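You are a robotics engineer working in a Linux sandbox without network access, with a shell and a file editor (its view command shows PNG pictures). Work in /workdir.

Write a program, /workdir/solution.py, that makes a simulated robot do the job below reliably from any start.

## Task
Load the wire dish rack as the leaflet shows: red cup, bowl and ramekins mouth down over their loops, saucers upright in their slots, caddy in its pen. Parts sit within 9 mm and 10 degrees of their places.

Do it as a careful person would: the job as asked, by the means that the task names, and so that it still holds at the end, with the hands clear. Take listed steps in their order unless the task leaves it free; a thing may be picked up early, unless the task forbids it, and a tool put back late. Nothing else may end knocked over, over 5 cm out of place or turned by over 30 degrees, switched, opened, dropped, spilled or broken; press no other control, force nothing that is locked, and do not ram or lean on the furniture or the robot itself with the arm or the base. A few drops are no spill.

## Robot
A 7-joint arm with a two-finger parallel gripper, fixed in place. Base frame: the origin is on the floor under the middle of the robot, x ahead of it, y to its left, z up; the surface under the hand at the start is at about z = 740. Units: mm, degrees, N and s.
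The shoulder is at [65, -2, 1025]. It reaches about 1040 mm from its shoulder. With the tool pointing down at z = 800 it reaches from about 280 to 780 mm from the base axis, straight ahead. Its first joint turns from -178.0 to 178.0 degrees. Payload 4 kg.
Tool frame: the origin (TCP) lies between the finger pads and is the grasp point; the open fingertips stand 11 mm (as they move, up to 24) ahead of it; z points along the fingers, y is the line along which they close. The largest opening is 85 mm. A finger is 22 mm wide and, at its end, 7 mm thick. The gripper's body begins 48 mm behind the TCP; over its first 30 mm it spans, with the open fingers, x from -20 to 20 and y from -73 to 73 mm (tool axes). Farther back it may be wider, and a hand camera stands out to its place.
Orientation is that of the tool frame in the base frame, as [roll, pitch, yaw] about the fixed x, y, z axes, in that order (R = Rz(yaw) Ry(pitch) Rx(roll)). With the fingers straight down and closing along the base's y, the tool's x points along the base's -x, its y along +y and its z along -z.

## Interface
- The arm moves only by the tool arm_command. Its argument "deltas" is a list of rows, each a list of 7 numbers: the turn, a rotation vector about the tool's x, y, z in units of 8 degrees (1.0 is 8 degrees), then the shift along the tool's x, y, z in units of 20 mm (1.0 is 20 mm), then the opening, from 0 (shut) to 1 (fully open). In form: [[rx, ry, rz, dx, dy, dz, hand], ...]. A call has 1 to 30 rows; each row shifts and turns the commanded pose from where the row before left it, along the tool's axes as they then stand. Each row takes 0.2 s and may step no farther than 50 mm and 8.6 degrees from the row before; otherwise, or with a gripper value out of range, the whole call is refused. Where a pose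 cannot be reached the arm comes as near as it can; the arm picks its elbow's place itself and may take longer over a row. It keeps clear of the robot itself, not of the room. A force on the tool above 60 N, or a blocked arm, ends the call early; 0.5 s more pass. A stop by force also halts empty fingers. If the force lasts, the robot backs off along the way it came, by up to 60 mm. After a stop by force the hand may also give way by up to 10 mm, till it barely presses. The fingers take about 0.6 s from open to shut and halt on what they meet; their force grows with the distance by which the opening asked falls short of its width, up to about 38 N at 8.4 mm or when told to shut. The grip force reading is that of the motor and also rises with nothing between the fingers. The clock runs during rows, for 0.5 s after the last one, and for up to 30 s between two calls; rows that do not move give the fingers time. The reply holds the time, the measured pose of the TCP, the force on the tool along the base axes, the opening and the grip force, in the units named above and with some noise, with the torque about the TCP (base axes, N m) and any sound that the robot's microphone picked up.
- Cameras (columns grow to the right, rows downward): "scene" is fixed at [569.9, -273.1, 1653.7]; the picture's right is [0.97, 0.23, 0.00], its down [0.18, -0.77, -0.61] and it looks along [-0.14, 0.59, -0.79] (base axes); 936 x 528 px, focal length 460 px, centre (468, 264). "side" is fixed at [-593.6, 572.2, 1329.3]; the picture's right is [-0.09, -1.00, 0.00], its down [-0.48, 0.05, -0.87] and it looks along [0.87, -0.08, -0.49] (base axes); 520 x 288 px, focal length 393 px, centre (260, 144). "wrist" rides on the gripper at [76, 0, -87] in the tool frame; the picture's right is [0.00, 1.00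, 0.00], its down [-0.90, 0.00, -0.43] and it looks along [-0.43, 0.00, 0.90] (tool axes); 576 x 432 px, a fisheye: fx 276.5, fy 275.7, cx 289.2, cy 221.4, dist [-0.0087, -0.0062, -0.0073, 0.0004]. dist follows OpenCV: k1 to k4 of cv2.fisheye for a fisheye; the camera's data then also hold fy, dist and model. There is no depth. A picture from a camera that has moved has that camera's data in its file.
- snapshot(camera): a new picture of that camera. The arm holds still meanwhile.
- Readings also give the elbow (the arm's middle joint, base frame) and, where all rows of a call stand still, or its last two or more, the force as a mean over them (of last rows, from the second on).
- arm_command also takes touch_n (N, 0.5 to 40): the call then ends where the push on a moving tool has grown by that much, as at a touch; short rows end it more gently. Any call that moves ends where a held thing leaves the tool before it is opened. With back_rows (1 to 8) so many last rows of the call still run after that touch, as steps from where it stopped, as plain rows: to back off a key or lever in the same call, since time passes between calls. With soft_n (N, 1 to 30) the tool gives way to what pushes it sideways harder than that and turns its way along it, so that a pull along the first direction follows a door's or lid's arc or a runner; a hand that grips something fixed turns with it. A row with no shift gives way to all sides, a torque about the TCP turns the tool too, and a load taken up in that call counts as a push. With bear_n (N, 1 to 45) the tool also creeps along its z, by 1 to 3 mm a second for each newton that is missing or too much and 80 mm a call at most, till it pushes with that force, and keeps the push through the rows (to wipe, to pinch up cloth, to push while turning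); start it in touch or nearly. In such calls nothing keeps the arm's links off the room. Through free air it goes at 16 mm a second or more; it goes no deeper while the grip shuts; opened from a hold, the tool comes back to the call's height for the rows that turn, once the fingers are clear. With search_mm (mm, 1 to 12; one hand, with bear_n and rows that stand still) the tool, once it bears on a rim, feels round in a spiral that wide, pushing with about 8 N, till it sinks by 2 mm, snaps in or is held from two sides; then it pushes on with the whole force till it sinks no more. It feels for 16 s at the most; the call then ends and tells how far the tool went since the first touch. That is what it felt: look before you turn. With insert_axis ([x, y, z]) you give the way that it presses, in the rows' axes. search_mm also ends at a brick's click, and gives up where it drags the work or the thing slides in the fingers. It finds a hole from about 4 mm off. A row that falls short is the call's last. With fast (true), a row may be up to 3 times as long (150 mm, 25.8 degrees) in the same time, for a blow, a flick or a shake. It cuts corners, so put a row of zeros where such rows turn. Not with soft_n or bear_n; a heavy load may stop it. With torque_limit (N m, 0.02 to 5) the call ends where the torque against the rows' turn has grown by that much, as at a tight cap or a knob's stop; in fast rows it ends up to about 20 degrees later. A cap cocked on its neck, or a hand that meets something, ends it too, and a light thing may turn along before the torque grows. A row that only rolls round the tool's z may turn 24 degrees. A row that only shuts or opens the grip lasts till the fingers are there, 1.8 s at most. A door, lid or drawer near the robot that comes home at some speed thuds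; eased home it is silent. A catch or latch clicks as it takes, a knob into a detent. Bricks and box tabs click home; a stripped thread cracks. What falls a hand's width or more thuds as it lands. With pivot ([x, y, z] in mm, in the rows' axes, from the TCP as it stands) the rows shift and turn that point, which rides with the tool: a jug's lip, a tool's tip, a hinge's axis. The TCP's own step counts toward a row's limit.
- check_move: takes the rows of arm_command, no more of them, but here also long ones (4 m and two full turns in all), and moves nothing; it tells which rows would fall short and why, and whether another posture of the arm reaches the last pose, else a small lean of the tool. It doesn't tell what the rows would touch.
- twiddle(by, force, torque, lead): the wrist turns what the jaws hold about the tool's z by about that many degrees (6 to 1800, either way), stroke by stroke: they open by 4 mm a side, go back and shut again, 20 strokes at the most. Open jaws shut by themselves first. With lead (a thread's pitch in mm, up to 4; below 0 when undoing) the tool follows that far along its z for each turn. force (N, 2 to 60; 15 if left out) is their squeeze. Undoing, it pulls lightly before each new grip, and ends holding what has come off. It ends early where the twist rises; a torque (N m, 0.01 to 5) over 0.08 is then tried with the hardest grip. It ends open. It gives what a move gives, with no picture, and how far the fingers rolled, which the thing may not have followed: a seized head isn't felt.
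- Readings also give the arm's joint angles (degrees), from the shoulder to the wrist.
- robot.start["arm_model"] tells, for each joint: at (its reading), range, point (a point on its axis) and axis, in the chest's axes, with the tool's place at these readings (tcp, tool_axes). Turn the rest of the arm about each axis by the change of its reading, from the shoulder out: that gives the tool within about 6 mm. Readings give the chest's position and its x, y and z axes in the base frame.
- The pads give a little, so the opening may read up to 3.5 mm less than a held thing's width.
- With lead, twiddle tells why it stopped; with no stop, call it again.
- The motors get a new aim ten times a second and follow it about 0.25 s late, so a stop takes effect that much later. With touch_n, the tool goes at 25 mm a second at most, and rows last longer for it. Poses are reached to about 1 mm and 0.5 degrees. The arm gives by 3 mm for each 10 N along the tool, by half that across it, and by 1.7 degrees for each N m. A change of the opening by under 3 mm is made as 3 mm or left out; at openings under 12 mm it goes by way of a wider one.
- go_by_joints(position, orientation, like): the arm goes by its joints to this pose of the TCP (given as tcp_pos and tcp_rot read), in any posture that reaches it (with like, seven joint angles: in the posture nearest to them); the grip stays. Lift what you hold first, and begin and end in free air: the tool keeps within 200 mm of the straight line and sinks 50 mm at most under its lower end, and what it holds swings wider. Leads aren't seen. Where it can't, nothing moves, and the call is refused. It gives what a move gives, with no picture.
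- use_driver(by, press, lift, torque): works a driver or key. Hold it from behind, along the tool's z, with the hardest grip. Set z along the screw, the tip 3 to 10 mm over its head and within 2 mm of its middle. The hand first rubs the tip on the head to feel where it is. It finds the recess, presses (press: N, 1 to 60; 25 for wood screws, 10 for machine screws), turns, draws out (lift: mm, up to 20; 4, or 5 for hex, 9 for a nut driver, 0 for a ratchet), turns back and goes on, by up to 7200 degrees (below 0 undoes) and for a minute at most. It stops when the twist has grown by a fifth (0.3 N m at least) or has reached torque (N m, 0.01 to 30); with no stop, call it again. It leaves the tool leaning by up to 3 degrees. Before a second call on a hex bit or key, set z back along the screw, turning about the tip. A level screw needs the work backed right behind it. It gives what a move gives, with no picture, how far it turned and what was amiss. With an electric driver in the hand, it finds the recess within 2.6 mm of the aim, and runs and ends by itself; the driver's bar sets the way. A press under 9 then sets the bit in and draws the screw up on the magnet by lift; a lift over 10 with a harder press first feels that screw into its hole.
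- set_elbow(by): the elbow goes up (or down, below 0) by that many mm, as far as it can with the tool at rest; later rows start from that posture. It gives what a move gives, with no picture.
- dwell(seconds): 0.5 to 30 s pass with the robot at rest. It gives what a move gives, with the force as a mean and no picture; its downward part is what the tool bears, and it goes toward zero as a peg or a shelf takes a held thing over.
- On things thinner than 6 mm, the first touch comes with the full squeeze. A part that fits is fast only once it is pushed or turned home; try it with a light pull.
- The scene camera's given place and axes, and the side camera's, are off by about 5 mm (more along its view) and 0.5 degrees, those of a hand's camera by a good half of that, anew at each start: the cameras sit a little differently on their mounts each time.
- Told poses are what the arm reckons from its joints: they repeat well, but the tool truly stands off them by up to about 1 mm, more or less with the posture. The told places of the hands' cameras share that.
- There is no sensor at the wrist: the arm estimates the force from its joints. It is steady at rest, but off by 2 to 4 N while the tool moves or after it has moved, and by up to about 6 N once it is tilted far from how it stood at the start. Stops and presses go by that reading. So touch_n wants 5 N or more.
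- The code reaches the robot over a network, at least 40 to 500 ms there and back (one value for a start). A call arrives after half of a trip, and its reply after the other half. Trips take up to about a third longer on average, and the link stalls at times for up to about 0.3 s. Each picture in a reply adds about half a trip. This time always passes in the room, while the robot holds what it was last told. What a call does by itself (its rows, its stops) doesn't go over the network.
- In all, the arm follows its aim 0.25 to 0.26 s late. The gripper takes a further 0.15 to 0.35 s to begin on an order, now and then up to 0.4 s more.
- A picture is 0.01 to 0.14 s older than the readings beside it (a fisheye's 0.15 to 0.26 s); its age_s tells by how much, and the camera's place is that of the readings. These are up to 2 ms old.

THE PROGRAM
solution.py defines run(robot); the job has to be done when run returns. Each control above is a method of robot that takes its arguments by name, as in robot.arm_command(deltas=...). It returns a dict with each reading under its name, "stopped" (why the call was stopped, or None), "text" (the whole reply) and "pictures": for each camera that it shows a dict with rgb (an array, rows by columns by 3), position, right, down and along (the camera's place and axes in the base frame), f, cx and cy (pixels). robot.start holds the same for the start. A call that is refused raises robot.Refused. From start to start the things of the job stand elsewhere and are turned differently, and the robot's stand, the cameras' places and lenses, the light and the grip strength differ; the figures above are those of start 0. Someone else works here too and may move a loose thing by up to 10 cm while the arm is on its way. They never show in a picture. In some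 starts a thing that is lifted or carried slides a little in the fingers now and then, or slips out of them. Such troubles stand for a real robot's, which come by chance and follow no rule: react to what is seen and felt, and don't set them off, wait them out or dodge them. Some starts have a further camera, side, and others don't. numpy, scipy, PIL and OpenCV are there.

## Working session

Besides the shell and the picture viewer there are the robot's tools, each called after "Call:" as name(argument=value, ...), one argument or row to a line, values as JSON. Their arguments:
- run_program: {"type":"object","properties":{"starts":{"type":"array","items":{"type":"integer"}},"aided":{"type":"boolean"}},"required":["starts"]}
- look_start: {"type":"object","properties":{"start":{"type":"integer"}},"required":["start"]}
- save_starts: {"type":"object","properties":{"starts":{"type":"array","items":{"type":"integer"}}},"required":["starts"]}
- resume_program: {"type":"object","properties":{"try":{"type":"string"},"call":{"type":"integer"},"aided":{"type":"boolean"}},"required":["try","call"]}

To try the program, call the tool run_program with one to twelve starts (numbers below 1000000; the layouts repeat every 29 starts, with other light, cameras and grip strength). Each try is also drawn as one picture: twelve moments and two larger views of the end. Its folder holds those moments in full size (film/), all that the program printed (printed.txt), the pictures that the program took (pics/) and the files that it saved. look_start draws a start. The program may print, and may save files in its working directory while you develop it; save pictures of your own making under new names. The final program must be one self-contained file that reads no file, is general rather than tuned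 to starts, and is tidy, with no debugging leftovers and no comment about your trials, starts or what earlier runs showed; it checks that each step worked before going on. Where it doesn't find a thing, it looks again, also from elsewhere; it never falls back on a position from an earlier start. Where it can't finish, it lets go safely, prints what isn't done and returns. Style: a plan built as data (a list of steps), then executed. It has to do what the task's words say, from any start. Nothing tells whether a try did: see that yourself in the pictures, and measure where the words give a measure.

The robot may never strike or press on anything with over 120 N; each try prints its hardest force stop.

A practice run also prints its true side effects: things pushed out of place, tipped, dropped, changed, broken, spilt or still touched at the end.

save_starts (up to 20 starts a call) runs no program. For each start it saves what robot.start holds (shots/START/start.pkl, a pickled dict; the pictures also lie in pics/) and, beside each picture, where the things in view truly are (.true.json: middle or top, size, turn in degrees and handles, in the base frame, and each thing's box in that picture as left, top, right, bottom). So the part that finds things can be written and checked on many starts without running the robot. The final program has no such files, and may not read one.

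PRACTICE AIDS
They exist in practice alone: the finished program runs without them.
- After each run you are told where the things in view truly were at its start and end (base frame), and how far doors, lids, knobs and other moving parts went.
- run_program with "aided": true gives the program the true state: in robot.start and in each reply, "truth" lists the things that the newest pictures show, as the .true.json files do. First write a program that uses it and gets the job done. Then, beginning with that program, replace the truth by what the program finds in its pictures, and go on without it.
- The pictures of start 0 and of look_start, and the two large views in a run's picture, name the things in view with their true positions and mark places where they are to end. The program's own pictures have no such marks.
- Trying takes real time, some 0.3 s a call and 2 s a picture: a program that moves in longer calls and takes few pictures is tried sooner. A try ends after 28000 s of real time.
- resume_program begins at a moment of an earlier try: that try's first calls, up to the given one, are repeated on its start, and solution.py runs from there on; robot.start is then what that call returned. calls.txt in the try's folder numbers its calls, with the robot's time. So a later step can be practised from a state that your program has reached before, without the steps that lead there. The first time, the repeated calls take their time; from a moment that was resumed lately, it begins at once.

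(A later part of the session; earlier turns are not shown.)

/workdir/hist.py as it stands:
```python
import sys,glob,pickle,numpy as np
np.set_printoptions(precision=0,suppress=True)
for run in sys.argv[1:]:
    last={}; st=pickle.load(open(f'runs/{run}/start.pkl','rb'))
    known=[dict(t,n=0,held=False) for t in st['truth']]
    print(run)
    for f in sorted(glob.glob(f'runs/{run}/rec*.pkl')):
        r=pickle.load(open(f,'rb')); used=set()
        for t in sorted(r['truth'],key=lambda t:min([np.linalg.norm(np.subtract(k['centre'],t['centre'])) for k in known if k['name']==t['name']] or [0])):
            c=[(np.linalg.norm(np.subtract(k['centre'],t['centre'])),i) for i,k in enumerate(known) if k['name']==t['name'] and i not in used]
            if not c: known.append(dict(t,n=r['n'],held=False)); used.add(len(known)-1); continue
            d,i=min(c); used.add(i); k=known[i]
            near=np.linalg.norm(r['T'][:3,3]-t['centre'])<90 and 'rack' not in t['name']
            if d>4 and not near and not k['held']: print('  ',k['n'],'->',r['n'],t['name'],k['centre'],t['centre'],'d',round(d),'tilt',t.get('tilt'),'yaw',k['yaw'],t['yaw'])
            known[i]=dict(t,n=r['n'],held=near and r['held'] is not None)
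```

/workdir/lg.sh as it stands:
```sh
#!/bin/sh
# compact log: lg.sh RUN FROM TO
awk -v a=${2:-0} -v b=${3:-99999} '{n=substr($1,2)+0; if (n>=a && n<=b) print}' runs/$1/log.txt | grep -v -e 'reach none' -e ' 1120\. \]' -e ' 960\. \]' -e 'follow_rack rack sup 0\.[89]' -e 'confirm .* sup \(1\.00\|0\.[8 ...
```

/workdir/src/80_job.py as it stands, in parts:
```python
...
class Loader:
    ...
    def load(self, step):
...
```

Call:
run_program(
  starts=[0,5,9,12,23,24,1,7,15,18,21,27],
  aided=true,
)

```text
start 0: the program ran to its end; ended at 640 s after 373 calls; force stops 0; side effects: none; picture: runs/009_start0/film.png
truly, at the start (base frame, mm): wire dish rack middle [370.0, 303.0, 782.0], turned -51.0 degrees; red cup middle [257.0, 609.0, 813.0], turned -1.0 degrees; red bowl middle [186.0, 787.0, 785.0], turned -56.0 degrees; red ramekin middle [160.0, 491.0, 761.0], turned -167.0 degrees; red saucer middle [546.0, 39.0, 753.0], turned 83.0 degrees; red ramekin middle [50.0, 544.0, 761.0], turned -117.0 degrees; red saucer middle [662.0, 175.0, 753.0], turned -103.0 degrees; spoon caddy middle [-29.0, 628.0, 789.0], turned -127.0 degrees
truly, at the end (base frame, mm): wire dish rack middle [370.0, 303.0, 782.0], turned -51.0 degrees; red cup middle [348.0, 447.0, 825.0], turned -22.0 degrees; red bowl middle [267.0, 353.0, 797.0], turned 157.0 degrees; red ramekin middle [326.0, 235.0, 773.0], turned 39.0 degrees; red saucer middle [400.0, 345.0, 808.0], turned 47.0 degrees; red ramekin middle [383.0, 165.0, 773.0], turned -175.0 degrees; red saucer middle [442.0, 295.0, 808.0], turned -91.0 degrees; spoon caddy middle [493.0, 231.0, 801.0], turned 129.0 degrees; rack leaflet middle [670.0, 480.0, 873.0], turned -37.0 degrees
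Looking again: the bowl slipped out of the fingers
Looking again: the bowl slipped out of the fingers
The rack is loaded.

start 5: the program ran to its end; ended at 608 s after 390 calls; force stops 0; side effects: none; picture: runs/009_start5/film.png
truly, at the start (base frame, mm): wire dish rack middle [466.0, -267.0, 782.0], turned -95.0 degrees; red cup middle [622.0, 87.0, 813.0], turned 51.0 degrees; red bowl middle [719.0, 255.0, 785.0], turned -95.0 degrees; red ramekin middle [393.0, -16.0, 761.0], turned 176.0 degrees; red saucer middle [378.0, -574.0, 753.0], turned -174.0 degrees; red ramekin middle [420.0, 110.0, 761.0], turned 156.0 degrees; red saucer middle [557.0, -591.0, 753.0], turned -59.0 degrees; spoon caddy middle [420.0, 231.0, 789.0], turned -7.0 degrees; rack leaflet middle [792.0, -190.0, 873.0], turned -91.0 degrees
truly, at the end (base frame, mm): wire dish rack middle [466.0, -267.0, 782.0], turned -95.0 degrees; red cup middle [549.0, -149.0, 825.0], turned -29.0 degrees; red bowl middle [426.0, -163.0, 797.0], turned 160.0 degrees; red ramekin middle [390.0, -286.0, 773.0], turned -150.0 degrees; red saucer middle [518.0, -257.0, 807.0], turned -161.0 degrees; red ramekin middle [383.0, -375.0, 773.0], turned 122.0 degrees; red saucer middle [512.0, -322.0, 808.0], turned 3.0 degrees; spoon caddy middle [506.0, -404.0, 801.0], turned -95.0 degrees; rack leaflet middle [792.0, -190.0, 873.0], turned -91.0 degrees
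Looking again: the bowl slipped out of the fingers
Looking again: the ramekin slipped out of the fingers
The rack is loaded.

start 9: the program ran to its end; ended at 628 s after 366 calls; force stops 0; side effects: none; picture: runs/009_start9/film.png
truly, at the start (base frame, mm): wire dish rack middle [576.0, 244.0, 782.0], turned -48.0 degrees; red cup middle [213.0, 411.0, 813.0], turned 70.0 degrees; red bowl middle [375.0, 614.0, 785.0], turned 51.0 degrees; red ramekin middle [363.0, 419.0, 761.0], turned -143.0 degrees; red saucer middle [742.0, -46.0, 753.0], turned -81.0 degrees; red ramekin middle [278.0, 493.0, 761.0], turned -144.0 degrees; red saucer middle [887.0, 64.0, 753.0], turned 4.0 degrees; spoon caddy middle [176.0, 568.0, 789.0], turned -67.0 degrees
truly, at the end (base frame, mm): wire dish rack middle [576.0, 244.0, 782.0], turned -48.0 degrees; red cup middle [548.0, 385.0, 825.0], turned -161.0 degrees; red bowl middle [474.0, 288.0, 797.0], turned 141.0 degrees; red ramekin middle [538.0, 176.0, 773.0], turned -180.0 degrees; red saucer middle [607.0, 291.0, 807.0], turned 39.0 degrees; red ramekin middle [599.0, 109.0, 773.0], turned 18.0 degrees; red saucer middle [650.0, 243.0, 808.0], turned -165.0 degrees; spoon caddy middle [705.0, 181.0, 801.0], turned -47.0 degrees; rack leaflet middle [740.0, 504.0, 873.0], turned -37.0 degrees
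Looking again: the caddy moved from between the fingers
Looking again: there is no clear way to the caddy
Looking again: the bowl slipped out of the fingers
The rack is loaded.

start 12: the program ran to its end; ended at 467 s after 296 calls; force stops 0; side effects: none; picture: runs/009_start12/film.png
truly, at the start (base frame, mm): wire dish rack middle [452.0, -181.0, 782.0], turned -89.0 degrees; red cup middle [652.0, 106.0, 813.0], turned 81.0 degrees; red bowl middle [630.0, 280.0, 785.0], turned -162.0 degrees; red ramekin middle [425.0, 89.0, 761.0], turned -158.0 degrees; red saucer middle [367.0, -468.0, 753.0], turned 99.0 degrees; red ramekin middle [370.0, 221.0, 761.0], turned -165.0 degrees; red saucer middle [537.0, -498.0, 753.0], turned -2.0 degrees; spoon caddy middle [420.0, 329.0, 789.0], turned -162.0 degrees; rack leaflet middle [803.0, -204.0, 873.0], turned -91.0 degrees
truly, at the end (base frame, mm): wire dish rack middle [452.0, -181.0, 782.0], turned -89.0 degrees; red cup middle [522.0, -52.0, 825.0], turned -37.0 degrees; red bowl middle [401.0, -79.0, 797.0], turned 3.0 degrees; red ramekin middle [378.0, -207.0, 773.0], turned 64.0 degrees; red saucer middle [502.0, -166.0, 808.0], turned 179.0 degrees; red ramekin middle [378.0, -298.0, 773.0], turned -112.0 degrees; red saucer middle [502.0, -231.0, 808.0], turned 9.0 degrees; spoon caddy middle [504.0, -313.0, 801.0], turned 91.0 degrees; rack leaflet middle [803.0, -204.0, 873.0], turned -91.0 degrees
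The rack is loaded.

start 23: the program ran to its end; ended at 597 s after 327 calls; force stops 0; side effects: none; picture: runs/009_start23/film.png
truly, at the start (base frame, mm): wire dish rack middle [438.0, -165.0, 782.0], turned -5.0 degrees; red cup middle [721.0, 134.0, 813.0], turned -136.0 degrees; red bowl middle [645.0, 300.0, 785.0], turned -99.0 degrees; red ramekin middle [367.0, 139.0, 761.0], turned -145.0 degrees; red saucer middle [347.0, -437.0, 753.0], turned -142.0 degrees; red ramekin middle [363.0, 265.0, 761.0], turned -173.0 degrees; red saucer middle [569.0, -483.0, 753.0], turned -3.0 degrees; spoon caddy middle [416.0, 372.0, 789.0], turned 5.0 degrees; rack leaflet middle [810.0, -204.0, 873.0], turned -91.0 degrees
truly, at the end (base frame, mm): wire dish rack middle [438.0, -165.0, 782.0], turned -5.0 degrees; red cup middle [319.0, -78.0, 825.0], turned 174.0 degrees; red bowl middle [332.0, -203.0, 797.0], turned -125.0 degrees; red ramekin middle [455.0, -241.0, 773.0], turned -27.0 degrees; red saucer middle [494.0, -116.0, 807.0], turned 92.0 degrees; red ramekin middle [546.0, -250.0, 773.0], turned -131.0 degrees; red saucer middle [429.0, -113.0, 807.0], turned -97.0 degrees; spoon caddy middle [575.0, -125.0, 801.0], turned -5.0 degrees; rack leaflet middle [810.0, -204.0, 873.0], turned -91.0 degrees
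Looking again: the caddy moved from between the fingers
The rack is loaded.

start 24: the program ran to its end; ended at 524 s after 309 calls; force stops 0; side effects: none; picture: runs/009_start24/film.png
truly, at the start (base frame, mm): wire dish rack middle [438.0, -227.0, 782.0], turned -176.0 degrees; red cup middle [579.0, 27.0, 813.0], turned 20.0 degrees; red bowl middle [628.0, 187.0, 785.0], turned 55.0 degrees; red ramekin middle [348.0, 98.0, 761.0], turned 153.0 degrees; red saucer middle [356.0, -474.0, 753.0], turned -6.0 degrees; red ramekin middle [424.0, 199.0, 761.0], turned 178.0 degrees; red saucer middle [523.0, -544.0, 753.0], turned 119.0 degrees; spoon caddy middle [325.0, 335.0, 789.0], turned -45.0 degrees
truly, at the end (base frame, mm): wire dish rack middle [438.0, -227.0, 782.0], turned -176.0 degrees; red cup middle [569.0, -290.0, 825.0], turned -81.0 degrees; red bowl middle [536.0, -173.0, 797.0], turned -75.0 degrees; red ramekin middle [407.0, -156.0, 773.0], turned -145.0 degrees; red saucer middle [391.0, -281.0, 808.0], turned -58.0 degrees; red ramekin middle [318.0, -161.0, 773.0], turned -136.0 degrees; red saucer middle [456.0, -280.0, 808.0], turned 93.0 degrees; spoon caddy middle [308.0, -289.0, 801.0], turned -176.0 degrees; rack leaflet middle [778.0, -211.0, 873.0], turned -92.0 degrees
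The rack is loaded.

start 1: the program ran to its end; ended at 486 s after 303 calls; force stops 0; side effects: none; picture: runs/009_start1/film.png
truly, at the start (base frame, mm): wire dish rack middle [470.0, -186.0, 782.0], turned -102.0 degrees; red cup middle [530.0, 136.0, 813.0], turned 127.0 degrees; red bowl middle [560.0, 338.0, 785.0], turned -45.0 degrees; red ramekin middle [403.0, 103.0, 761.0], turned 176.0 degrees; red saucer middle [337.0, -514.0, 753.0], turned -30.0 degrees; red ramekin middle [352.0, 201.0, 761.0], turned 175.0 degrees; red saucer middle [579.0, -497.0, 753.0], turned 96.0 degrees; spoon caddy middle [362.0, 332.0, 789.0], turned 158.0 degrees
truly, at the end (base frame, mm): wire dish rack middle [470.0, -186.0, 782.0], turned -102.0 degrees; red cup middle [569.0, -80.0, 825.0], turned 64.0 degrees; red bowl middle [445.0, -76.0, 797.0], turned 41.0 degrees; red ramekin middle [391.0, -195.0, 773.0], turned -100.0 degrees; red saucer middle [524.0, -184.0, 808.0], turned -10.0 degrees; red ramekin middle [372.0, -284.0, 773.0], turned 134.0 degrees; red saucer middle [508.0, -247.0, 808.0], turned 168.0 degrees; spoon caddy middle [493.0, -327.0, 801.0], turned 78.0 degrees; rack leaflet middle [806.0, -213.0, 873.0], turned -86.0 degrees
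The rack is loaded.

start 7: the program ran to its end; ended at 604 s after 337 calls; force stops 0; side effects: none; picture: runs/009_start7/film.png
truly, at the start (base frame, mm): wire dish rack middle [447.0, 312.0, 782.0], turned -55.0 degrees; red cup middle [310.0, 670.0, 813.0], turned -131.0 degrees; red bowl middle [392.0, 764.0, 785.0], turned -46.0 degrees; red ramekin middle [204.0, 472.0, 761.0], turned -137.0 degrees; red saucer middle [624.0, 53.0, 753.0], turned -57.0 degrees; red ramekin middle [169.0, 560.0, 761.0], turned -135.0 degrees; red saucer middle [745.0, 185.0, 753.0], turned -58.0 degrees; spoon caddy middle [67.0, 656.0, 789.0], turned -174.0 degrees
truly, at the end (base frame, mm): wire dish rack middle [447.0, 312.0, 782.0], turned -55.0 degrees; red cup middle [436.0, 456.0, 825.0], turned -43.0 degrees; red bowl middle [348.0, 369.0, 797.0], turned 128.0 degrees; red ramekin middle [399.0, 248.0, 773.0], turned 1.0 degrees; red saucer middle [481.0, 352.0, 807.0], turned 27.0 degrees; red ramekin middle [451.0, 175.0, 773.0], turned 161.0 degrees; red saucer middle [520.0, 300.0, 807.0], turned 31.0 degrees; spoon caddy middle [565.0, 231.0, 801.0], turned 124.0 degrees; rack leaflet middle [689.0, 562.0, 873.0], turned -54.0 degrees
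Looking again: the caddy is not where it was
The rack is loaded.

start 15: the program ran to its end; ended at 920 s after 495 calls; force stops 0; side effects: none; picture: runs/009_start15/film.png
truly, at the start (base frame, mm): wire dish rack middle [475.0, 226.0, 782.0], turned -48.0 degrees; red cup middle [341.0, 464.0, 813.0], turned -171.0 degrees; red bowl middle [189.0, 666.0, 785.0], turned -35.0 degrees; red ramekin middle [266.0, 379.0, 761.0], turned -128.0 degrees; red saucer middle [618.0, -42.0, 753.0], turned -166.0 degrees; red ramekin middle [170.0, 470.0, 761.0], turned -150.0 degrees; red saucer middle [753.0, 96.0, 753.0], turned -169.0 degrees; spoon caddy middle [35.0, 567.0, 789.0], turned -135.0 degrees; rack leaflet middle [642.0, 445.0, 873.0], turned -44.0 degrees
truly, at the end (base frame, mm): wire dish rack middle [475.0, 226.0, 782.0], turned -48.0 degrees; red cup middle [445.0, 366.0, 825.0], turned -98.0 degrees; red bowl middle [370.0, 269.0, 797.0], turned -120.0 degrees; red ramekin middle [436.0, 157.0, 773.0], turned 134.0 degrees; red saucer middle [506.0, 273.0, 808.0], turned -131.0 degrees; red ramekin middle [148.0, 446.0, 771.0], turned 77.0 degrees; red saucer middle [547.0, 222.0, 807.0], turned -136.0 degrees; spoon caddy middle [602.0, 162.0, 801.0], turned 133.0 degrees; rack leaflet middle [642.0, 445.0, 873.0], turned -44.0 degrees
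Looking again: the saucer slipped out of the fingers
Looking again: there is no clear way to a lookout
Looking again: there is no clear way to put the ramekin down
Looking again: there is no clear way to put the ramekin down
Looking again: there is no clear way to put the ramekin down
Looking again: there is no clear way to put the ramekin down
Looking again: the ramekin is not where it was
Looking again: the ramekin is not where it was
Looking again: the ramekin is not where it was
Looking again: there is no clear way to the ramekin
Looking again: the ramekin is not where it was
Looking again: the ramekin is not where it was
Looking again: the second ramekin was not found
Not done: second ramekin

start 18: the program ran to its end; ended at 537 s after 302 calls; force stops 0; side effects: none; picture: runs/009_start18/film.png
truly, at the start (base frame, mm): wire dish rack middle [480.0, -104.0, 782.0], turned -88.0 degrees; red cup middle [611.0, 301.0, 813.0], turned 122.0 degrees; red bowl middle [521.0, 458.0, 785.0], turned 78.0 degrees; red ramekin middle [417.0, 197.0, 761.0], turned -159.0 degrees; red saucer middle [384.0, -421.0, 753.0], turned 17.0 degrees; red ramekin middle [423.0, 312.0, 761.0], turned 177.0 degrees; red saucer middle [580.0, -422.0, 753.0], turned -78.0 degrees; spoon caddy middle [322.0, 418.0, 789.0], turned -82.0 degrees
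truly, at the end (base frame, mm): wire dish rack middle [480.0, -104.0, 782.0], turned -88.0 degrees; red cup middle [547.0, 26.0, 825.0], turned 84.0 degrees; red bowl middle [430.0, -4.0, 797.0], turned -158.0 degrees; red ramekin middle [407.0, -132.0, 773.0], turned 96.0 degrees; red saucer middle [531.0, -88.0, 808.0], turned 11.0 degrees; red ramekin middle [410.0, -222.0, 773.0], turned -75.0 degrees; red saucer middle [536.0, -153.0, 807.0], turned 2.0 degrees; spoon caddy middle [538.0, -234.0, 801.0], turned -88.0 degrees; rack leaflet middle [751.0, -60.0, 873.0], turned -89.0 degrees
The rack is loaded.

start 21: the program ran to its end; ended at 575 s after 330 calls; force stops 0; side effects: none; picture: runs/009_start21/film.png
truly, at the start (base frame, mm): wire dish rack middle [394.0, -101.0, 782.0], turned -100.0 degrees; red cup middle [449.0, 205.0, 813.0], turned 54.0 degrees; red bowl middle [614.0, 323.0, 785.0], turned -48.0 degrees; red ramekin middle [337.0, 185.0, 761.0], turned 168.0 degrees; red saucer middle [371.0, -421.0, 753.0], turned -145.0 degrees; red ramekin middle [295.0, 269.0, 761.0], turned 173.0 degrees; red saucer middle [559.0, -426.0, 753.0], turned -74.0 degrees; spoon caddy middle [371.0, 375.0, 789.0], turned 110.0 degrees; rack leaflet middle [747.0, -27.0, 873.0], turned -93.0 degrees
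truly, at the end (base frame, mm): wire dish rack middle [394.0, -101.0, 782.0], turned -100.0 degrees; red cup middle [488.0, 10.0, 825.0], turned -6.0 degrees; red bowl middle [366.0, 9.0, 797.0], turned -106.0 degrees; red ramekin middle [315.0, -112.0, 773.0], turned 166.0 degrees; red saucer middle [434.0, -161.0, 807.0], turned -14.0 degrees; red ramekin middle [300.0, -202.0, 773.0], turned 98.0 degrees; red saucer middle [449.0, -98.0, 808.0], turned -11.0 degrees; spoon caddy middle [422.0, -241.0, 801.0], turned 80.0 degrees; rack leaflet middle [747.0, -27.0, 873.0], turned -93.0 degrees
Looking again: the cup slipped out of the fingers
The rack is loaded.

start 27: the program ran to its end; ended at 584 s after 358 calls; force stops 0; side effects: none; picture: runs/009_start27/film.png
truly, at the start (base frame, mm): wire dish rack middle [546.0, 275.0, 782.0], turned -40.0 degrees; red cup middle [418.0, 575.0, 813.0], turned 144.0 degrees; red bowl middle [202.0, 665.0, 785.0], turned -65.0 degrees; red ramekin middle [308.0, 400.0, 761.0], turned -154.0 degrees; red saucer middle [730.0, 11.0, 753.0], turned 147.0 degrees; red ramekin middle [241.0, 452.0, 761.0], turned -143.0 degrees; red saucer middle [835.0, 151.0, 753.0], turned 114.0 degrees; spoon caddy middle [84.0, 513.0, 789.0], turned -91.0 degrees
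truly, at the end (base frame, mm): wire dish rack middle [546.0, 275.0, 782.0], turned -40.0 degrees; red cup middle [498.0, 411.0, 825.0], turned 145.0 degrees; red bowl middle [437.0, 306.0, 797.0], turned 100.0 degrees; red ramekin middle [585.0, 143.0, 773.0], turned -94.0 degrees; red saucer middle [571.0, 326.0, 808.0], turned -131.0 degrees; red ramekin middle [516.0, 202.0, 773.0], turned 17.0 degrees; red saucer middle [618.0, 281.0, 808.0], turned -130.0 degrees; spoon caddy middle [680.0, 228.0, 801.0], turned 139.0 degrees; rack leaflet middle [713.0, 560.0, 873.0], turned -42.0 degrees
Looking again: the ramekin slipped out of the fingers
Looking again: the ramekin slipped out of the fingers
The rack is loaded.
```

```bash
cd /workdir; ls runs/009_start15 | grep -v rec; ls runs/009_start15/film; head -c 600 runs/009_start15/printed.txt; du -sh runs; df -h . | tail -1
```

```text
calls.txt
film
film.png
log.txt
pics
printed.txt
solution.py
start.pkl
00_0s.png
01_34s.png
02_73s.png
03_101s.png
04_159s.png
05_220s.png
06_312s.png
07_433s.png
08_597s.png
09_703s.png
10_825s.png
11_920s.png
Looking again: the saucer slipped out of the fingers
Looking again: there is no clear way to a lookout
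Looking again: there is no clear way to put the ramekin down
Looking again: there is no clear way to put the ramekin down
Looking again: there is no clear way to put the ramekin down
Looking again: there is no clear way to put the ramekin down
Looking again: the ramekin is not where it was
Looking again: the ramekin is not where it was
Looking again: the ramekin is not where it was
Looking again: there is no clear way to the ramekin
Looking again: the ramekin is not where it was
Looking again2.8G	runs
/dev/vda        252G  4.4G   77G   6% /
```

```bash
cd /workdir; grep -n -e '!!' -e 'STOP' runs/009_start15/log.txt | grep -v 'changed by as much' | cut -c1-200; python hist.py 009_start15
```

```text
40:[56 101s]    STOP go_by_joints the held thing left the tool; the commanded pose is now the measured one [] F [0.7, -1.3, -0.4] w 0.0
41:[56 101s] !! reach Trouble('the saucer slipped out of the fingers')
50:[61 109s] !! survey Trouble('there is no clear way to a lookout')
268:[303 487s] !! lay Trouble('there is no clear way to put the ramekin down')
273:[305 489s] !! lay Trouble('there is no clear way to put the ramekin down')
277:[306 489s] !! lay Trouble('there is no clear way to put the ramekin down')
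281:[307 489s] !! lay Trouble('there is no clear way to put the ramekin down')
326:[345 582s] !! approach Trouble('the ramekin is not where it was')
353:[367 624s] !! approach Trouble('the ramekin is not where it was')
379:[386 662s] !! approach Trouble('the ramekin is not where it was')
434:[418 745s] !! approach Trouble('there is no clear way to the ramekin')
460:[438 786s] !! approach Trouble('the ramekin is not where it was')
486:[458 828s] !! approach Trouble('the ramekin is not where it was')
009_start15
```

```bash
cd /workdir; ./lg.sh 009_start15 45 75; echo ...; ./lg.sh 009_start15 290 420; cat t8.py
```

```text
[45] confirm saucer sup 0.78 vis 1.00 d 2.1 2.2 err [ 1.2 -0.9 0.2] tilt 89/86 
[45] load second saucer
[45] pick saucer second saucer
[47] reach cost 0.6 site [619. -41.3 740. ] q [-33. 52. 0. 57. -35. 91. 33.] dq 2
[48] follow saucer sup 1.00 vis 1.00 d 1.7 0.0 err [ 0.9 -1. -0.4] tilt 0/0 
[50] follow saucer sup 0.96 vis 0.90 d 1.0 0.0 err [ 0.8 -0.1 -0.8] tilt 0/0 
[52] follow saucer sup 0.81 vis 0.80 d 0.9 0.0 err [ 0.4 0.6 -1. ] tilt 0/0 
[53] fingers (0,) -> 4.4
[55] MG saucer sup 1.00 vis 0.64 d 0.8 1.1 err [-0.2 0.8 -1.4] tilt 1/1 w 4.4
[55] seat second saucer
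[56] STOP go_by_joints the held thing left the tool F [0.7, -1.3, -0.4] w 0.0
[56] !! reach Trouble('the saucer slipped out of the fingers')
[56] recover 
[57] fingers (17,) -> 16.8
[59] survey
[61] !! survey Trouble('there is no clear way to a lookout')
[61] survey
...
[291] reach cost 2.0 site [165.1 460.7 765.6] q [ 85. 48. -35. 115. 79. 65. 25.] dq 1
[292] MG ramekin sup 0.93 vis 0.78 d 3.6 4.6 err [ 0.2 -1.2 -1.1] tilt 80/83 w 56.4
[295] MG ramekin sup 0.93 vis 0.78 d 0.9 1.3 err [ 0. -0.5 -0.6] tilt 86/88 w 56.4
[296] fingers (62.4, 76) -> 76.0
[297] follow ramekin sup 1.00 vis 0.98 d 3.7 6.4 err [-1. -0.1 -0.1] tilt 85/85 
[297] pick ramekin second ramekin
[299] follow ramekin sup 0.95 vis 1.00 d 2.0 5.1 err [ 0.9 -0.2 -0.3] tilt 85/85 
[301] fingers (0,) -> 56.0
[303] MG ramekin sup 1.00 vis 0.71 d 22.7 30.9 err [1.2 0.4 1. ] tilt 54/55 w 52.0
[303] lay 
[303] !! lay Trouble('there is no clear way to put the ramekin down')
[303] recover 
[305] MG ramekin sup 1.00 vis 0.71 d 1.0 0.5 err [1.5 0.2 1.1] tilt 54/55 w 52.0
[305] lay
[305] !! lay Trouble('there is no clear way to put the ramekin down')
[306] MG ramekin sup 1.00 vis 0.70 d 0.1 0.0 err [1.4 0.3 1.1] tilt 54/55 w 52.0
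[306] lay
[306] !! lay Trouble('there is no clear way to put the ramekin down')
[307] MG ramekin sup 1.00 vis 0.70 d 0.1 0.2 err [1.4 0.3 1.2] tilt 54/55 w 52.0
[307] lay
[307] !! lay Trouble('there is no clear way to put the ramekin down')
[308] STOP arm_command stopped in row 10: touch F [3.5, 0.1, 2.0] w 52.0
[309] fingers (58.0, 76) -> 76.0
[311] survey
[328] confirm saucer sup 0.73 vis 0.98 d 1.2 1.3 err [ 1.3 -0.2 -0.8] tilt 86/86 
[328] confirm caddy sup 0.72 vis 1.00 d 0.9 2.6 err [ 1.4 -0.3 -0.8] tilt 1/0 
[328] pick ramekin second ramekin
[330] reach cost 1.6 site [164.7 456.1 765.6] q [ 62. 44. -74. 117. 77. 87. 40.] dq 3
[331] follow ramekin sup 0.45 vis 1.00 d 3.5 0.1 err [-1.1 3.5 -3.6] tilt 85/56 
[334] reach cost 0.7 site [119.8 446.3 765.5] q [ 53. 37. 0. 88. -33. 77. -48.] dq 1
[335] follow ramekin sup 0.45 vis 1.00 d 2.1 33.2 err [-9.1 -1.8 -3.6] tilt 85/56 
[337] reach cost 2.9 site [153.7 425.1 765.6] q [ 64. 31. 39. 129. -79. 76. 141.] dq 1
[338] follow ramekin sup 0.60 vis 1.00 d 3.6 0.3 err [-0.1 -3.8 -3.5] tilt 85/56 
[340] follow ramekin sup 0.61 vis 1.00 d 2.6 11.7 err [ 2. -5.3 -3.5] tilt 85/56 
[342] reach cost 3.9 site [154.7 420.3 765.7] q [ 89. 57. 0. 45. 14. 113. 13.] dq 0
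[343] follow ramekin sup 0.55 vis 1.00 d 1.1 18.4 err [ 3.1 -4.9 -3.5] tilt 85/56 
[344] reach cost 1.6 site [163.5 462.2 765.6] q [ 66. 45. -72. 118. 78. 90. 64.] dq 2
[345] follow ramekin sup 0.47 vis 1.00 d 1.0 7.8 err [ 1. 1.6 -3.6] tilt 85/56 
[345] !! approach Trouble('the ramekin is not where it was')
[345] recover 
[346] survey
[364] confirm saucer sup 0.78 vis 0.98 d 0.8 1.2 err [ 0.8 0.5 -0.5] tilt 85/86 
[364] confirm caddy sup 0.74 vis 1.00 d 0.3 0.5 err [ 1.3 -0. -0.7] tilt 1/0 
[364] pick ramekin second ramekin
[366] reach cost 1.7 site [166.1 457.5 765.7] q [ 65. 45. -71. 113. 75. 90. 47.] dq 3
[367] follow ramekin sup 0.39 vis 1.00 d 1.0 0.6 err [ 0.6 1.9 -3.5] tilt 85/56 
[367] !! approach Trouble('the ramekin is not where it was')
[367] recover 
[367] survey
[383] confirm saucer sup 0.77 vis 0.97 d 0.7 0.2 err [0.8 0.1 0. ] tilt 85/86 
[383] confirm caddy sup 0.73 vis 1.00 d 0.3 0.2 err [ 1.5 -0. -0.7] tilt 0/0 
[383] pick ramekin second ramekin
[385] reach cost 1.6 site [168.6 456.5 765.2] q [ 62. 44. -73. 115. 76. 88. 39.] dq 3
[386] follow ramekin sup 0.48 vis 1.00 d 0.1 1.1 err [ 1.9 1.3 -4. ] tilt 85/56 
[386] !! approach Trouble('the ramekin is not where it was')
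[386] recover 
[386] survey
[402] confirm saucer sup 0.73 vis 0.96 d 0.8 0.5 err [ 1.2 -0.3 0.6] tilt 85/86 
[402] confirm caddy sup 0.72 vis 1.00 d 0.8 0.2 err [1.3 0.4 0. ] tilt 0/0 
[402] inspect
[408] confirm saucer sup 0.78 vis 0.98 d 1.2 0.4 err [ 1. -0.1 -0.5] tilt 86/86 
[408] confirm caddy sup 0.74 vis 1.00 d 0.3 0.1 err [ 1.2 0.3 -0.2] tilt 1/0 
[408] load first saucer
[408] load second saucer
[408] load caddy
[408] load cup
[408] load bowl
[408] load first ramekin
[408] load second ramekin
[408] pick ramekin second ramekin
[410] reach cost 1.6 site [164.7 456. 765.5] q [ 62. 44. -74. 117. 77. 87. 40.] dq 2
[411] follow ramekin sup 0.41 vis 1.00 d 3.3 0.2 err [ 1.1 1.9 -3.6] tilt 85/56 
[414] reach cost 0.7 site [120.2 445.9 765.5] q [ 53. 37. 0. 88. -33. 77. -48.] dq 2
[415] follow ramekin sup 0.45 vis 1.00 d 3.0 32.8 err [-9.7 -1.7 -3.7] tilt 85/56 
[417] reach cost 2.9 site [153.5 425.3 765.6] q [ 64. 31. 39. 129. -79. 76. 141.] dq 1
[418] follow ramekin sup 0.62 vis 1.00 d 2.6 17.5 err [-1.5 -0.2 -3.5] tilt 85/56 
[418] !! approach Trouble('there is no clear way to the ramekin')
[418] recover 
[419] survey
from devlib import *
ims=[]
for a in sys.argv[1:]:
    run,ns=a.split(':')
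    for n in ns.split(','):
        r=rec(run,int(n)); th=[(t.shape,t.T) for t in r['things']]
        im=draw(r['view'],th,1,False); cv2.putText(im,f'{run[4:]} {n}',(5,20),0,.6,(255,255,0),1); ims.append(im)
grid(ims,3)
```

```bash
cd /workdir; python t8.py 009_start15:297,299,303,331,335,340; python - <<'E'
import pickle
for n in (299,303,331,411):
    r=pickle.load(open(f'/workdir/runs/009_start15/rec{n:03d}.pkl','rb'))
    print(n,[t for t in r['truth'] if 'ramekin' in t['name']])
E
```

```text
299 [{'name': 'red ramekin', 'centre': [436.0, 157.0, 773.0], 'size': [58.0, 57.0, 42.0], 'yaw': 134.0, 'tilt': 180, 'foot_top_z': [752.0, 794.0]}, {'name': 'red ramekin', 'centre': [147.0, 450.0, 767.0], 'size': [58.0, 57.0, 42.0], 'yaw': 106.0, 'tilt': 85, 'foot_top_z': [725.0, 809.0]}]
303 [{'name': 'red ramekin', 'centre': [436.0, 157.0, 773.0], 'size': [58.0, 57.0, 42.0], 'yaw': 134.0, 'tilt': 180, 'foot_top_z': [752.0, 794.0]}, {'name': 'red ramekin', 'centre': [147.0, 450.0, 773.0], 'size': [58.0, 57.0, 42.0], 'yaw': 79.0, 'tilt': 55, 'foot_top_z': [727.0, 818.0]}]
331 [{'name': 'red ramekin', 'centre': [436.0, 157.0, 773.0], 'size': [58.0, 57.0, 42.0], 'yaw': 134.0, 'tilt': 180, 'foot_top_z': [752.0, 794.0]}, {'name': 'red ramekin', 'centre': [148.0, 446.0, 771.0], 'size': [58.0, 57.0, 42.0], 'yaw': 77.0, 'tilt': 56, 'foot_top_z': [726.0, 816.0]}]
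411 [{'name': 'red ramekin', 'centre': [436.0, 157.0, 773.0], 'size': [58.0, 57.0, 42.0], 'yaw': 134.0, 'tilt': 180, 'foot_top_z': [752.0, 794.0]}, {'name': 'red ramekin', 'centre': [148.0, 446.0, 771.0], 'size': [58.0, 57.0, 42.0], 'yaw': 77.0, 'tilt': 56, 'foot_top_z': [726.0, 816.0]}]
```

View /workdir/v/a.png

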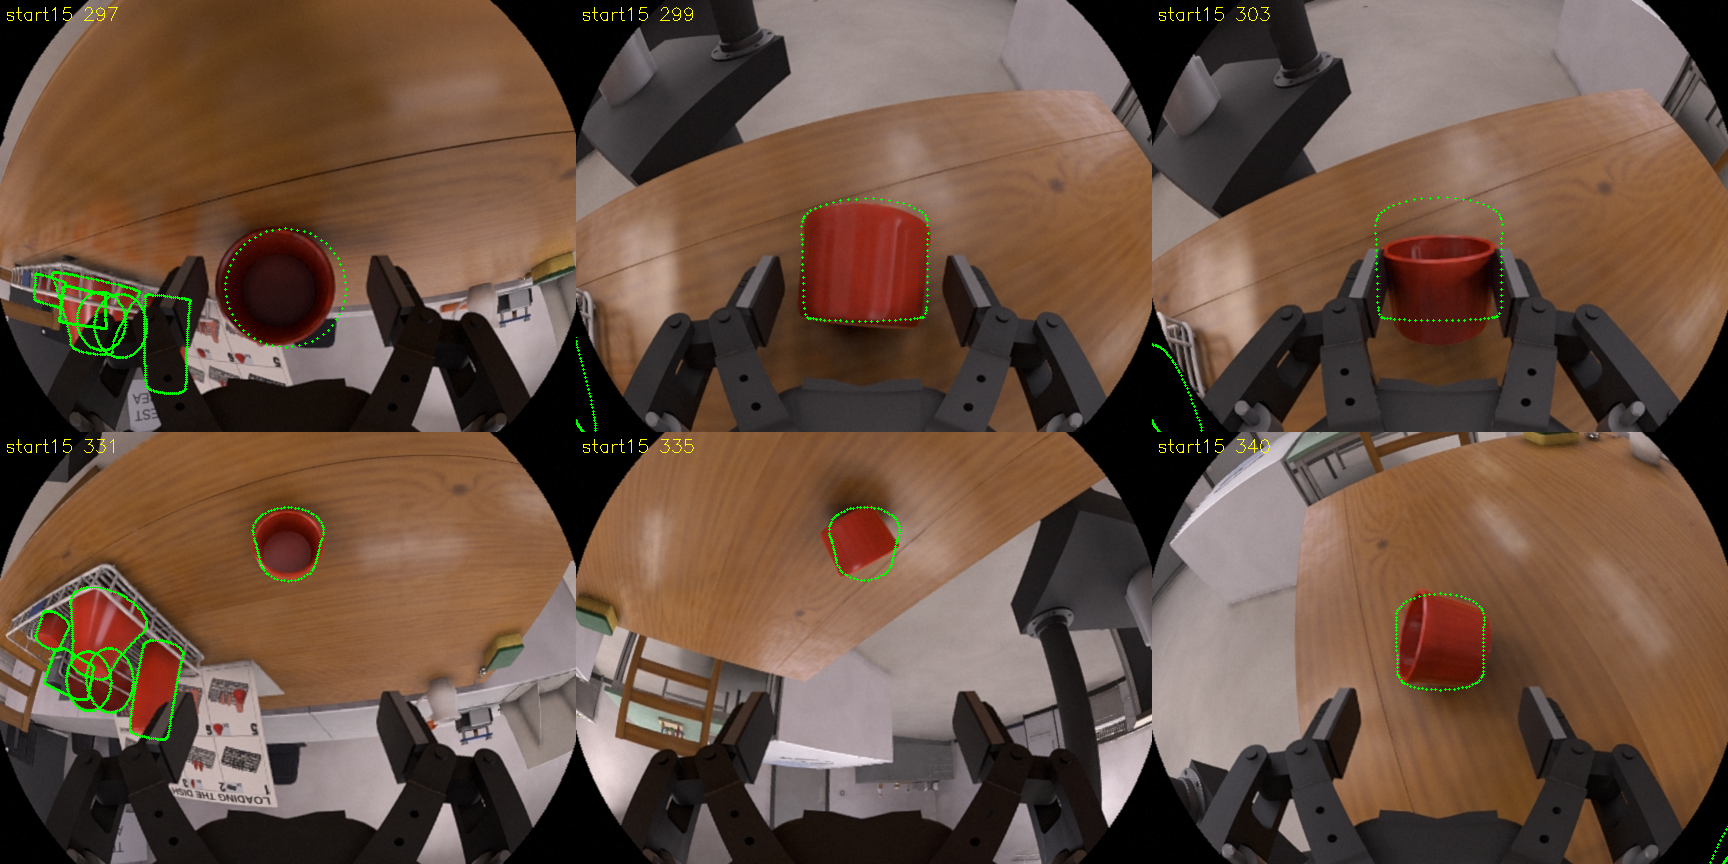

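```bash
cd /workdir; for s in 9 23 7; do echo == $s; n=$(grep -m1 '!!' runs/009_start$s/log.txt | sed 's/\[\([0-9]*\) .*/\1/'); ./lg.sh 009_start$s $((n-9)) $((n+45)) | grep -v -e confirm | head -32; done; python hist.py 009_start9 009_start23 009_start7
```

```text
== 9
[65] fingers (9.9, 17) -> 16.8
[67] load caddy
[67] pick caddy caddy
[69] reach cost 0.4 site [175.3 567.1 740.3] q [78. 41. -0. 66. -0. 73. 35.] dq 2
[70] follow caddy sup 0.98 vis 1.00 d 1.2 0.4 err [ 0.2 -0.3 0. ] tilt 0/0 
[72] follow caddy sup 0.98 vis 0.91 d 0.9 0.1 err [-52. 13.4 0.2] tilt 0/0 
[74] follow caddy sup 0.13 vis 0.86 d 18.6 8.2 err [-47.4 16.6 0.3] tilt 0/0 
[74] !! pick Trouble('the caddy moved from between the fingers')
[74] recover 
[76] survey
[92] pick caddy caddy
[92] !! approach Trouble('there is no clear way to the caddy')
[92] recover 
[92] survey
[107] pick caddy caddy
[108] reach cost 0.3 site [241.6 549.2 739.7] q [ 72. 41. 0. 66. 0. 73. -141.] dq 1
[109] follow caddy sup 0.89 vis 1.00 d 1.6 0.6 err [-1. 0.7 -0.3] tilt 0/0 
[111] follow caddy sup 0.81 vis 0.91 d 0.5 0.1 err [-1.3 0.9 -0.1] tilt 0/0 
[113] follow caddy sup 0.81 vis 0.89 d 0.4 0.0 err [-1.2 0.5 -0.2] tilt 0/0 
[114] fingers (0,) -> 3.9
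[116] MG caddy sup 0.88 vis 0.87 d 0.9 0.4 err [-0.9 -0. -0.8] tilt 0/0 w 3.9
[116] seat caddy
== 23
[59] fingers (10.5, 17) -> 16.6
[61] load caddy
[61] pick caddy caddy
[63] reach cost 0.7 site [414.8 372.7 740.5] q [ 46. 33. 0. 82. 0. 66. 139.] dq 1
[64] follow caddy sup 0.93 vis 1.00 d 1.0 0.7 err [-0.9 -0.1 0.2] tilt 0/0 
[66] follow caddy sup 0.97 vis 0.95 d 0.4 0.0 err [-0.6 -0.1 -0. ] tilt 0/0 
[68] follow caddy sup 0.09 vis 0.77 d 5.0 60.8 err [-38.7 -62.1 -0. ] tilt 0/0 
[68] !! pick Trouble('the caddy moved from between the fingers')
[68] recover 
[70] survey
[86] pick caddy caddy
[87] reach cost 0.4 site [454.9 439.7 740.1] q [ 48. 43. -0. 62. -0. 75. -40.] dq 1
[88] follow caddy sup 0.98 vis 1.00 d 0.5 0.1 err [-0.6 0.7 0.1] tilt 0/0 
[90] follow caddy sup 0.98 vis 0.93 d 0.5 0.2 err [-0.4 0.3 0.2] tilt 0/0 
[92] follow caddy sup 0.97 vis 0.90 d 0.6 0.0 err [-0.7 0. -0.3] tilt 0/0 
[93] fingers (0,) -> 3.8
[95] MG caddy sup 0.98 vis 0.88 d 0.7 0.3 err [-0.2 -0.2 -0.4] tilt 0/0 w 3.8
[95] seat caddy
[98] reach cost 0.4 site [ 574.9 -124.4 752.5] q [-14. 37. -0. 81. -0. 62. 9.] dq 1
[99] MG caddy sup 0.90 vis 0.88 d 1.8 0.5 err [0.3 0.3 0.8] tilt 1/0 w 3.8
[102] MG caddy sup 0.88 vis 0.88 d 0.7 0.1 err [ 0.2 -0.3 1.6] tilt 0/1 w 3.8
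[103] fingers (9.8, 30) -> 30.1
[105] load cup
[105] pick cup cup
[107] reach cost 0.6 site [721.6 134.4 740.3] q [ -7. 37. -0. 95. -66. 39. 106.] dq 2
[108] follow cup sup 1.00 vis 0.74 d 1.1 0.0 err [-0.6 0.3 0.4] tilt 0/0 
[110] follow cup sup 0.99 vis 1.00 d 0.1 0.0 err [-0.5 0.2 0.4] tilt 0/0 
[112] follow cup sup 1.00 vis 0.81 d 0.7 0.0 err [0. 0.6 0.2] tilt 0/0 
[113] fingers (0,) -> 70.4
== 7
[81] reach cost 0.4 site [564. 230.6 752. ] q [ 25. 39. 0. 76. 0. 64. -80.] dq 1
[82] MG caddy sup 0.86 vis 0.87 d 0.7 0.6 err [-1. 0.1 -0.2] tilt 1/1 w 4.0
[82] follow_rack rack sup 1.00 vis 0.33 d 1.1 0.1 err [-1.3 -2.3 0.1] tilt 0/0 
[85] MG caddy sup 0.85 vis 0.87 d 0.6 0.6 err [-1. -0.8 0.1] tilt 1/0 w 4.0
[86] fingers (10.0, 30) -> 30.0
[88] !! seat Trouble('the caddy is not where it was')
[88] recover 
[89] survey
[105] load cup
[105] pick cup cup
[106] reach cost 0.3 site [310.8 670.3 739.9] q [ 89. 45. 0. 78. 56. 50. -100.] dq 0
[107] follow cup sup 1.00 vis 0.93 d 1.0 0.0 err [ 0.8 -0.7 -0. ] tilt 0/0 
[109] follow cup sup 1.00 vis 0.91 d 0.9 0.0 err [-0.1 -1. -0.3] tilt 0/0 
[111] follow cup sup 1.00 vis 0.65 d 0.9 0.0 err [ 0.5 -0.4 -0.7] tilt 0/0 
[112] fingers (0,) -> 69.5
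[114] MG cup sup 0.98 vis 0.58 d 1.7 1.5 err [-1.6 -1.4 -1. ] tilt 1/0 w 69.5
[114] lay 
[118] reach cost 5.1 site [246.6 636.9 771.2] q [ 40. 83. -45. 21. 6. 93. -74.] dq 1
[119] MG cup sup 1.00 vis 0.71 d 0.6 1.1 err [-0.5 -0.8 2. ] tilt 89/86 w 69.5
[122] MG cup sup 1.00 vis 0.75 d 0.4 0.5 err [-0. -0.6 1.6] tilt 89/87 w 69.5
[123] fingers (75.5, 85) -> 85.3
[124] follow cup sup 0.98 vis 0.81 d 6.6 0.2 err [-1.1 -0.9 -0.7] tilt 88/88 
[124] pick cup cup
[126] follow cup sup 1.00 vis 1.00 d 0.8 0.9 err [-0.4 -0.8 -1.1] tilt 88/88 
[127] fingers (0,) -> 63.6
[129] MG cup sup 0.99 vis 0.86 d 1.8 0.5 err [ 0.2 -1. -0.7] tilt 88/88 w 63.6
[129] lay 
[133] reach cost 1.1 site [315.1 569.5 886. ] q [ 45. 52. 0. 70. -48. 70. -63.] dq 1
009_start9
   70 -> 72 spoon caddy [176.0, 568.0, 789.0] [229.0, 554.0, 789.0] d 55 tilt 0 yaw -67.0 -68.0
009_start23
009_start7
   155 -> 157 red bowl [392.0, 764.0, 785.0] [482.0, 785.0, 785.0] d 92 tilt 0 yaw -46.0 -46.0
```

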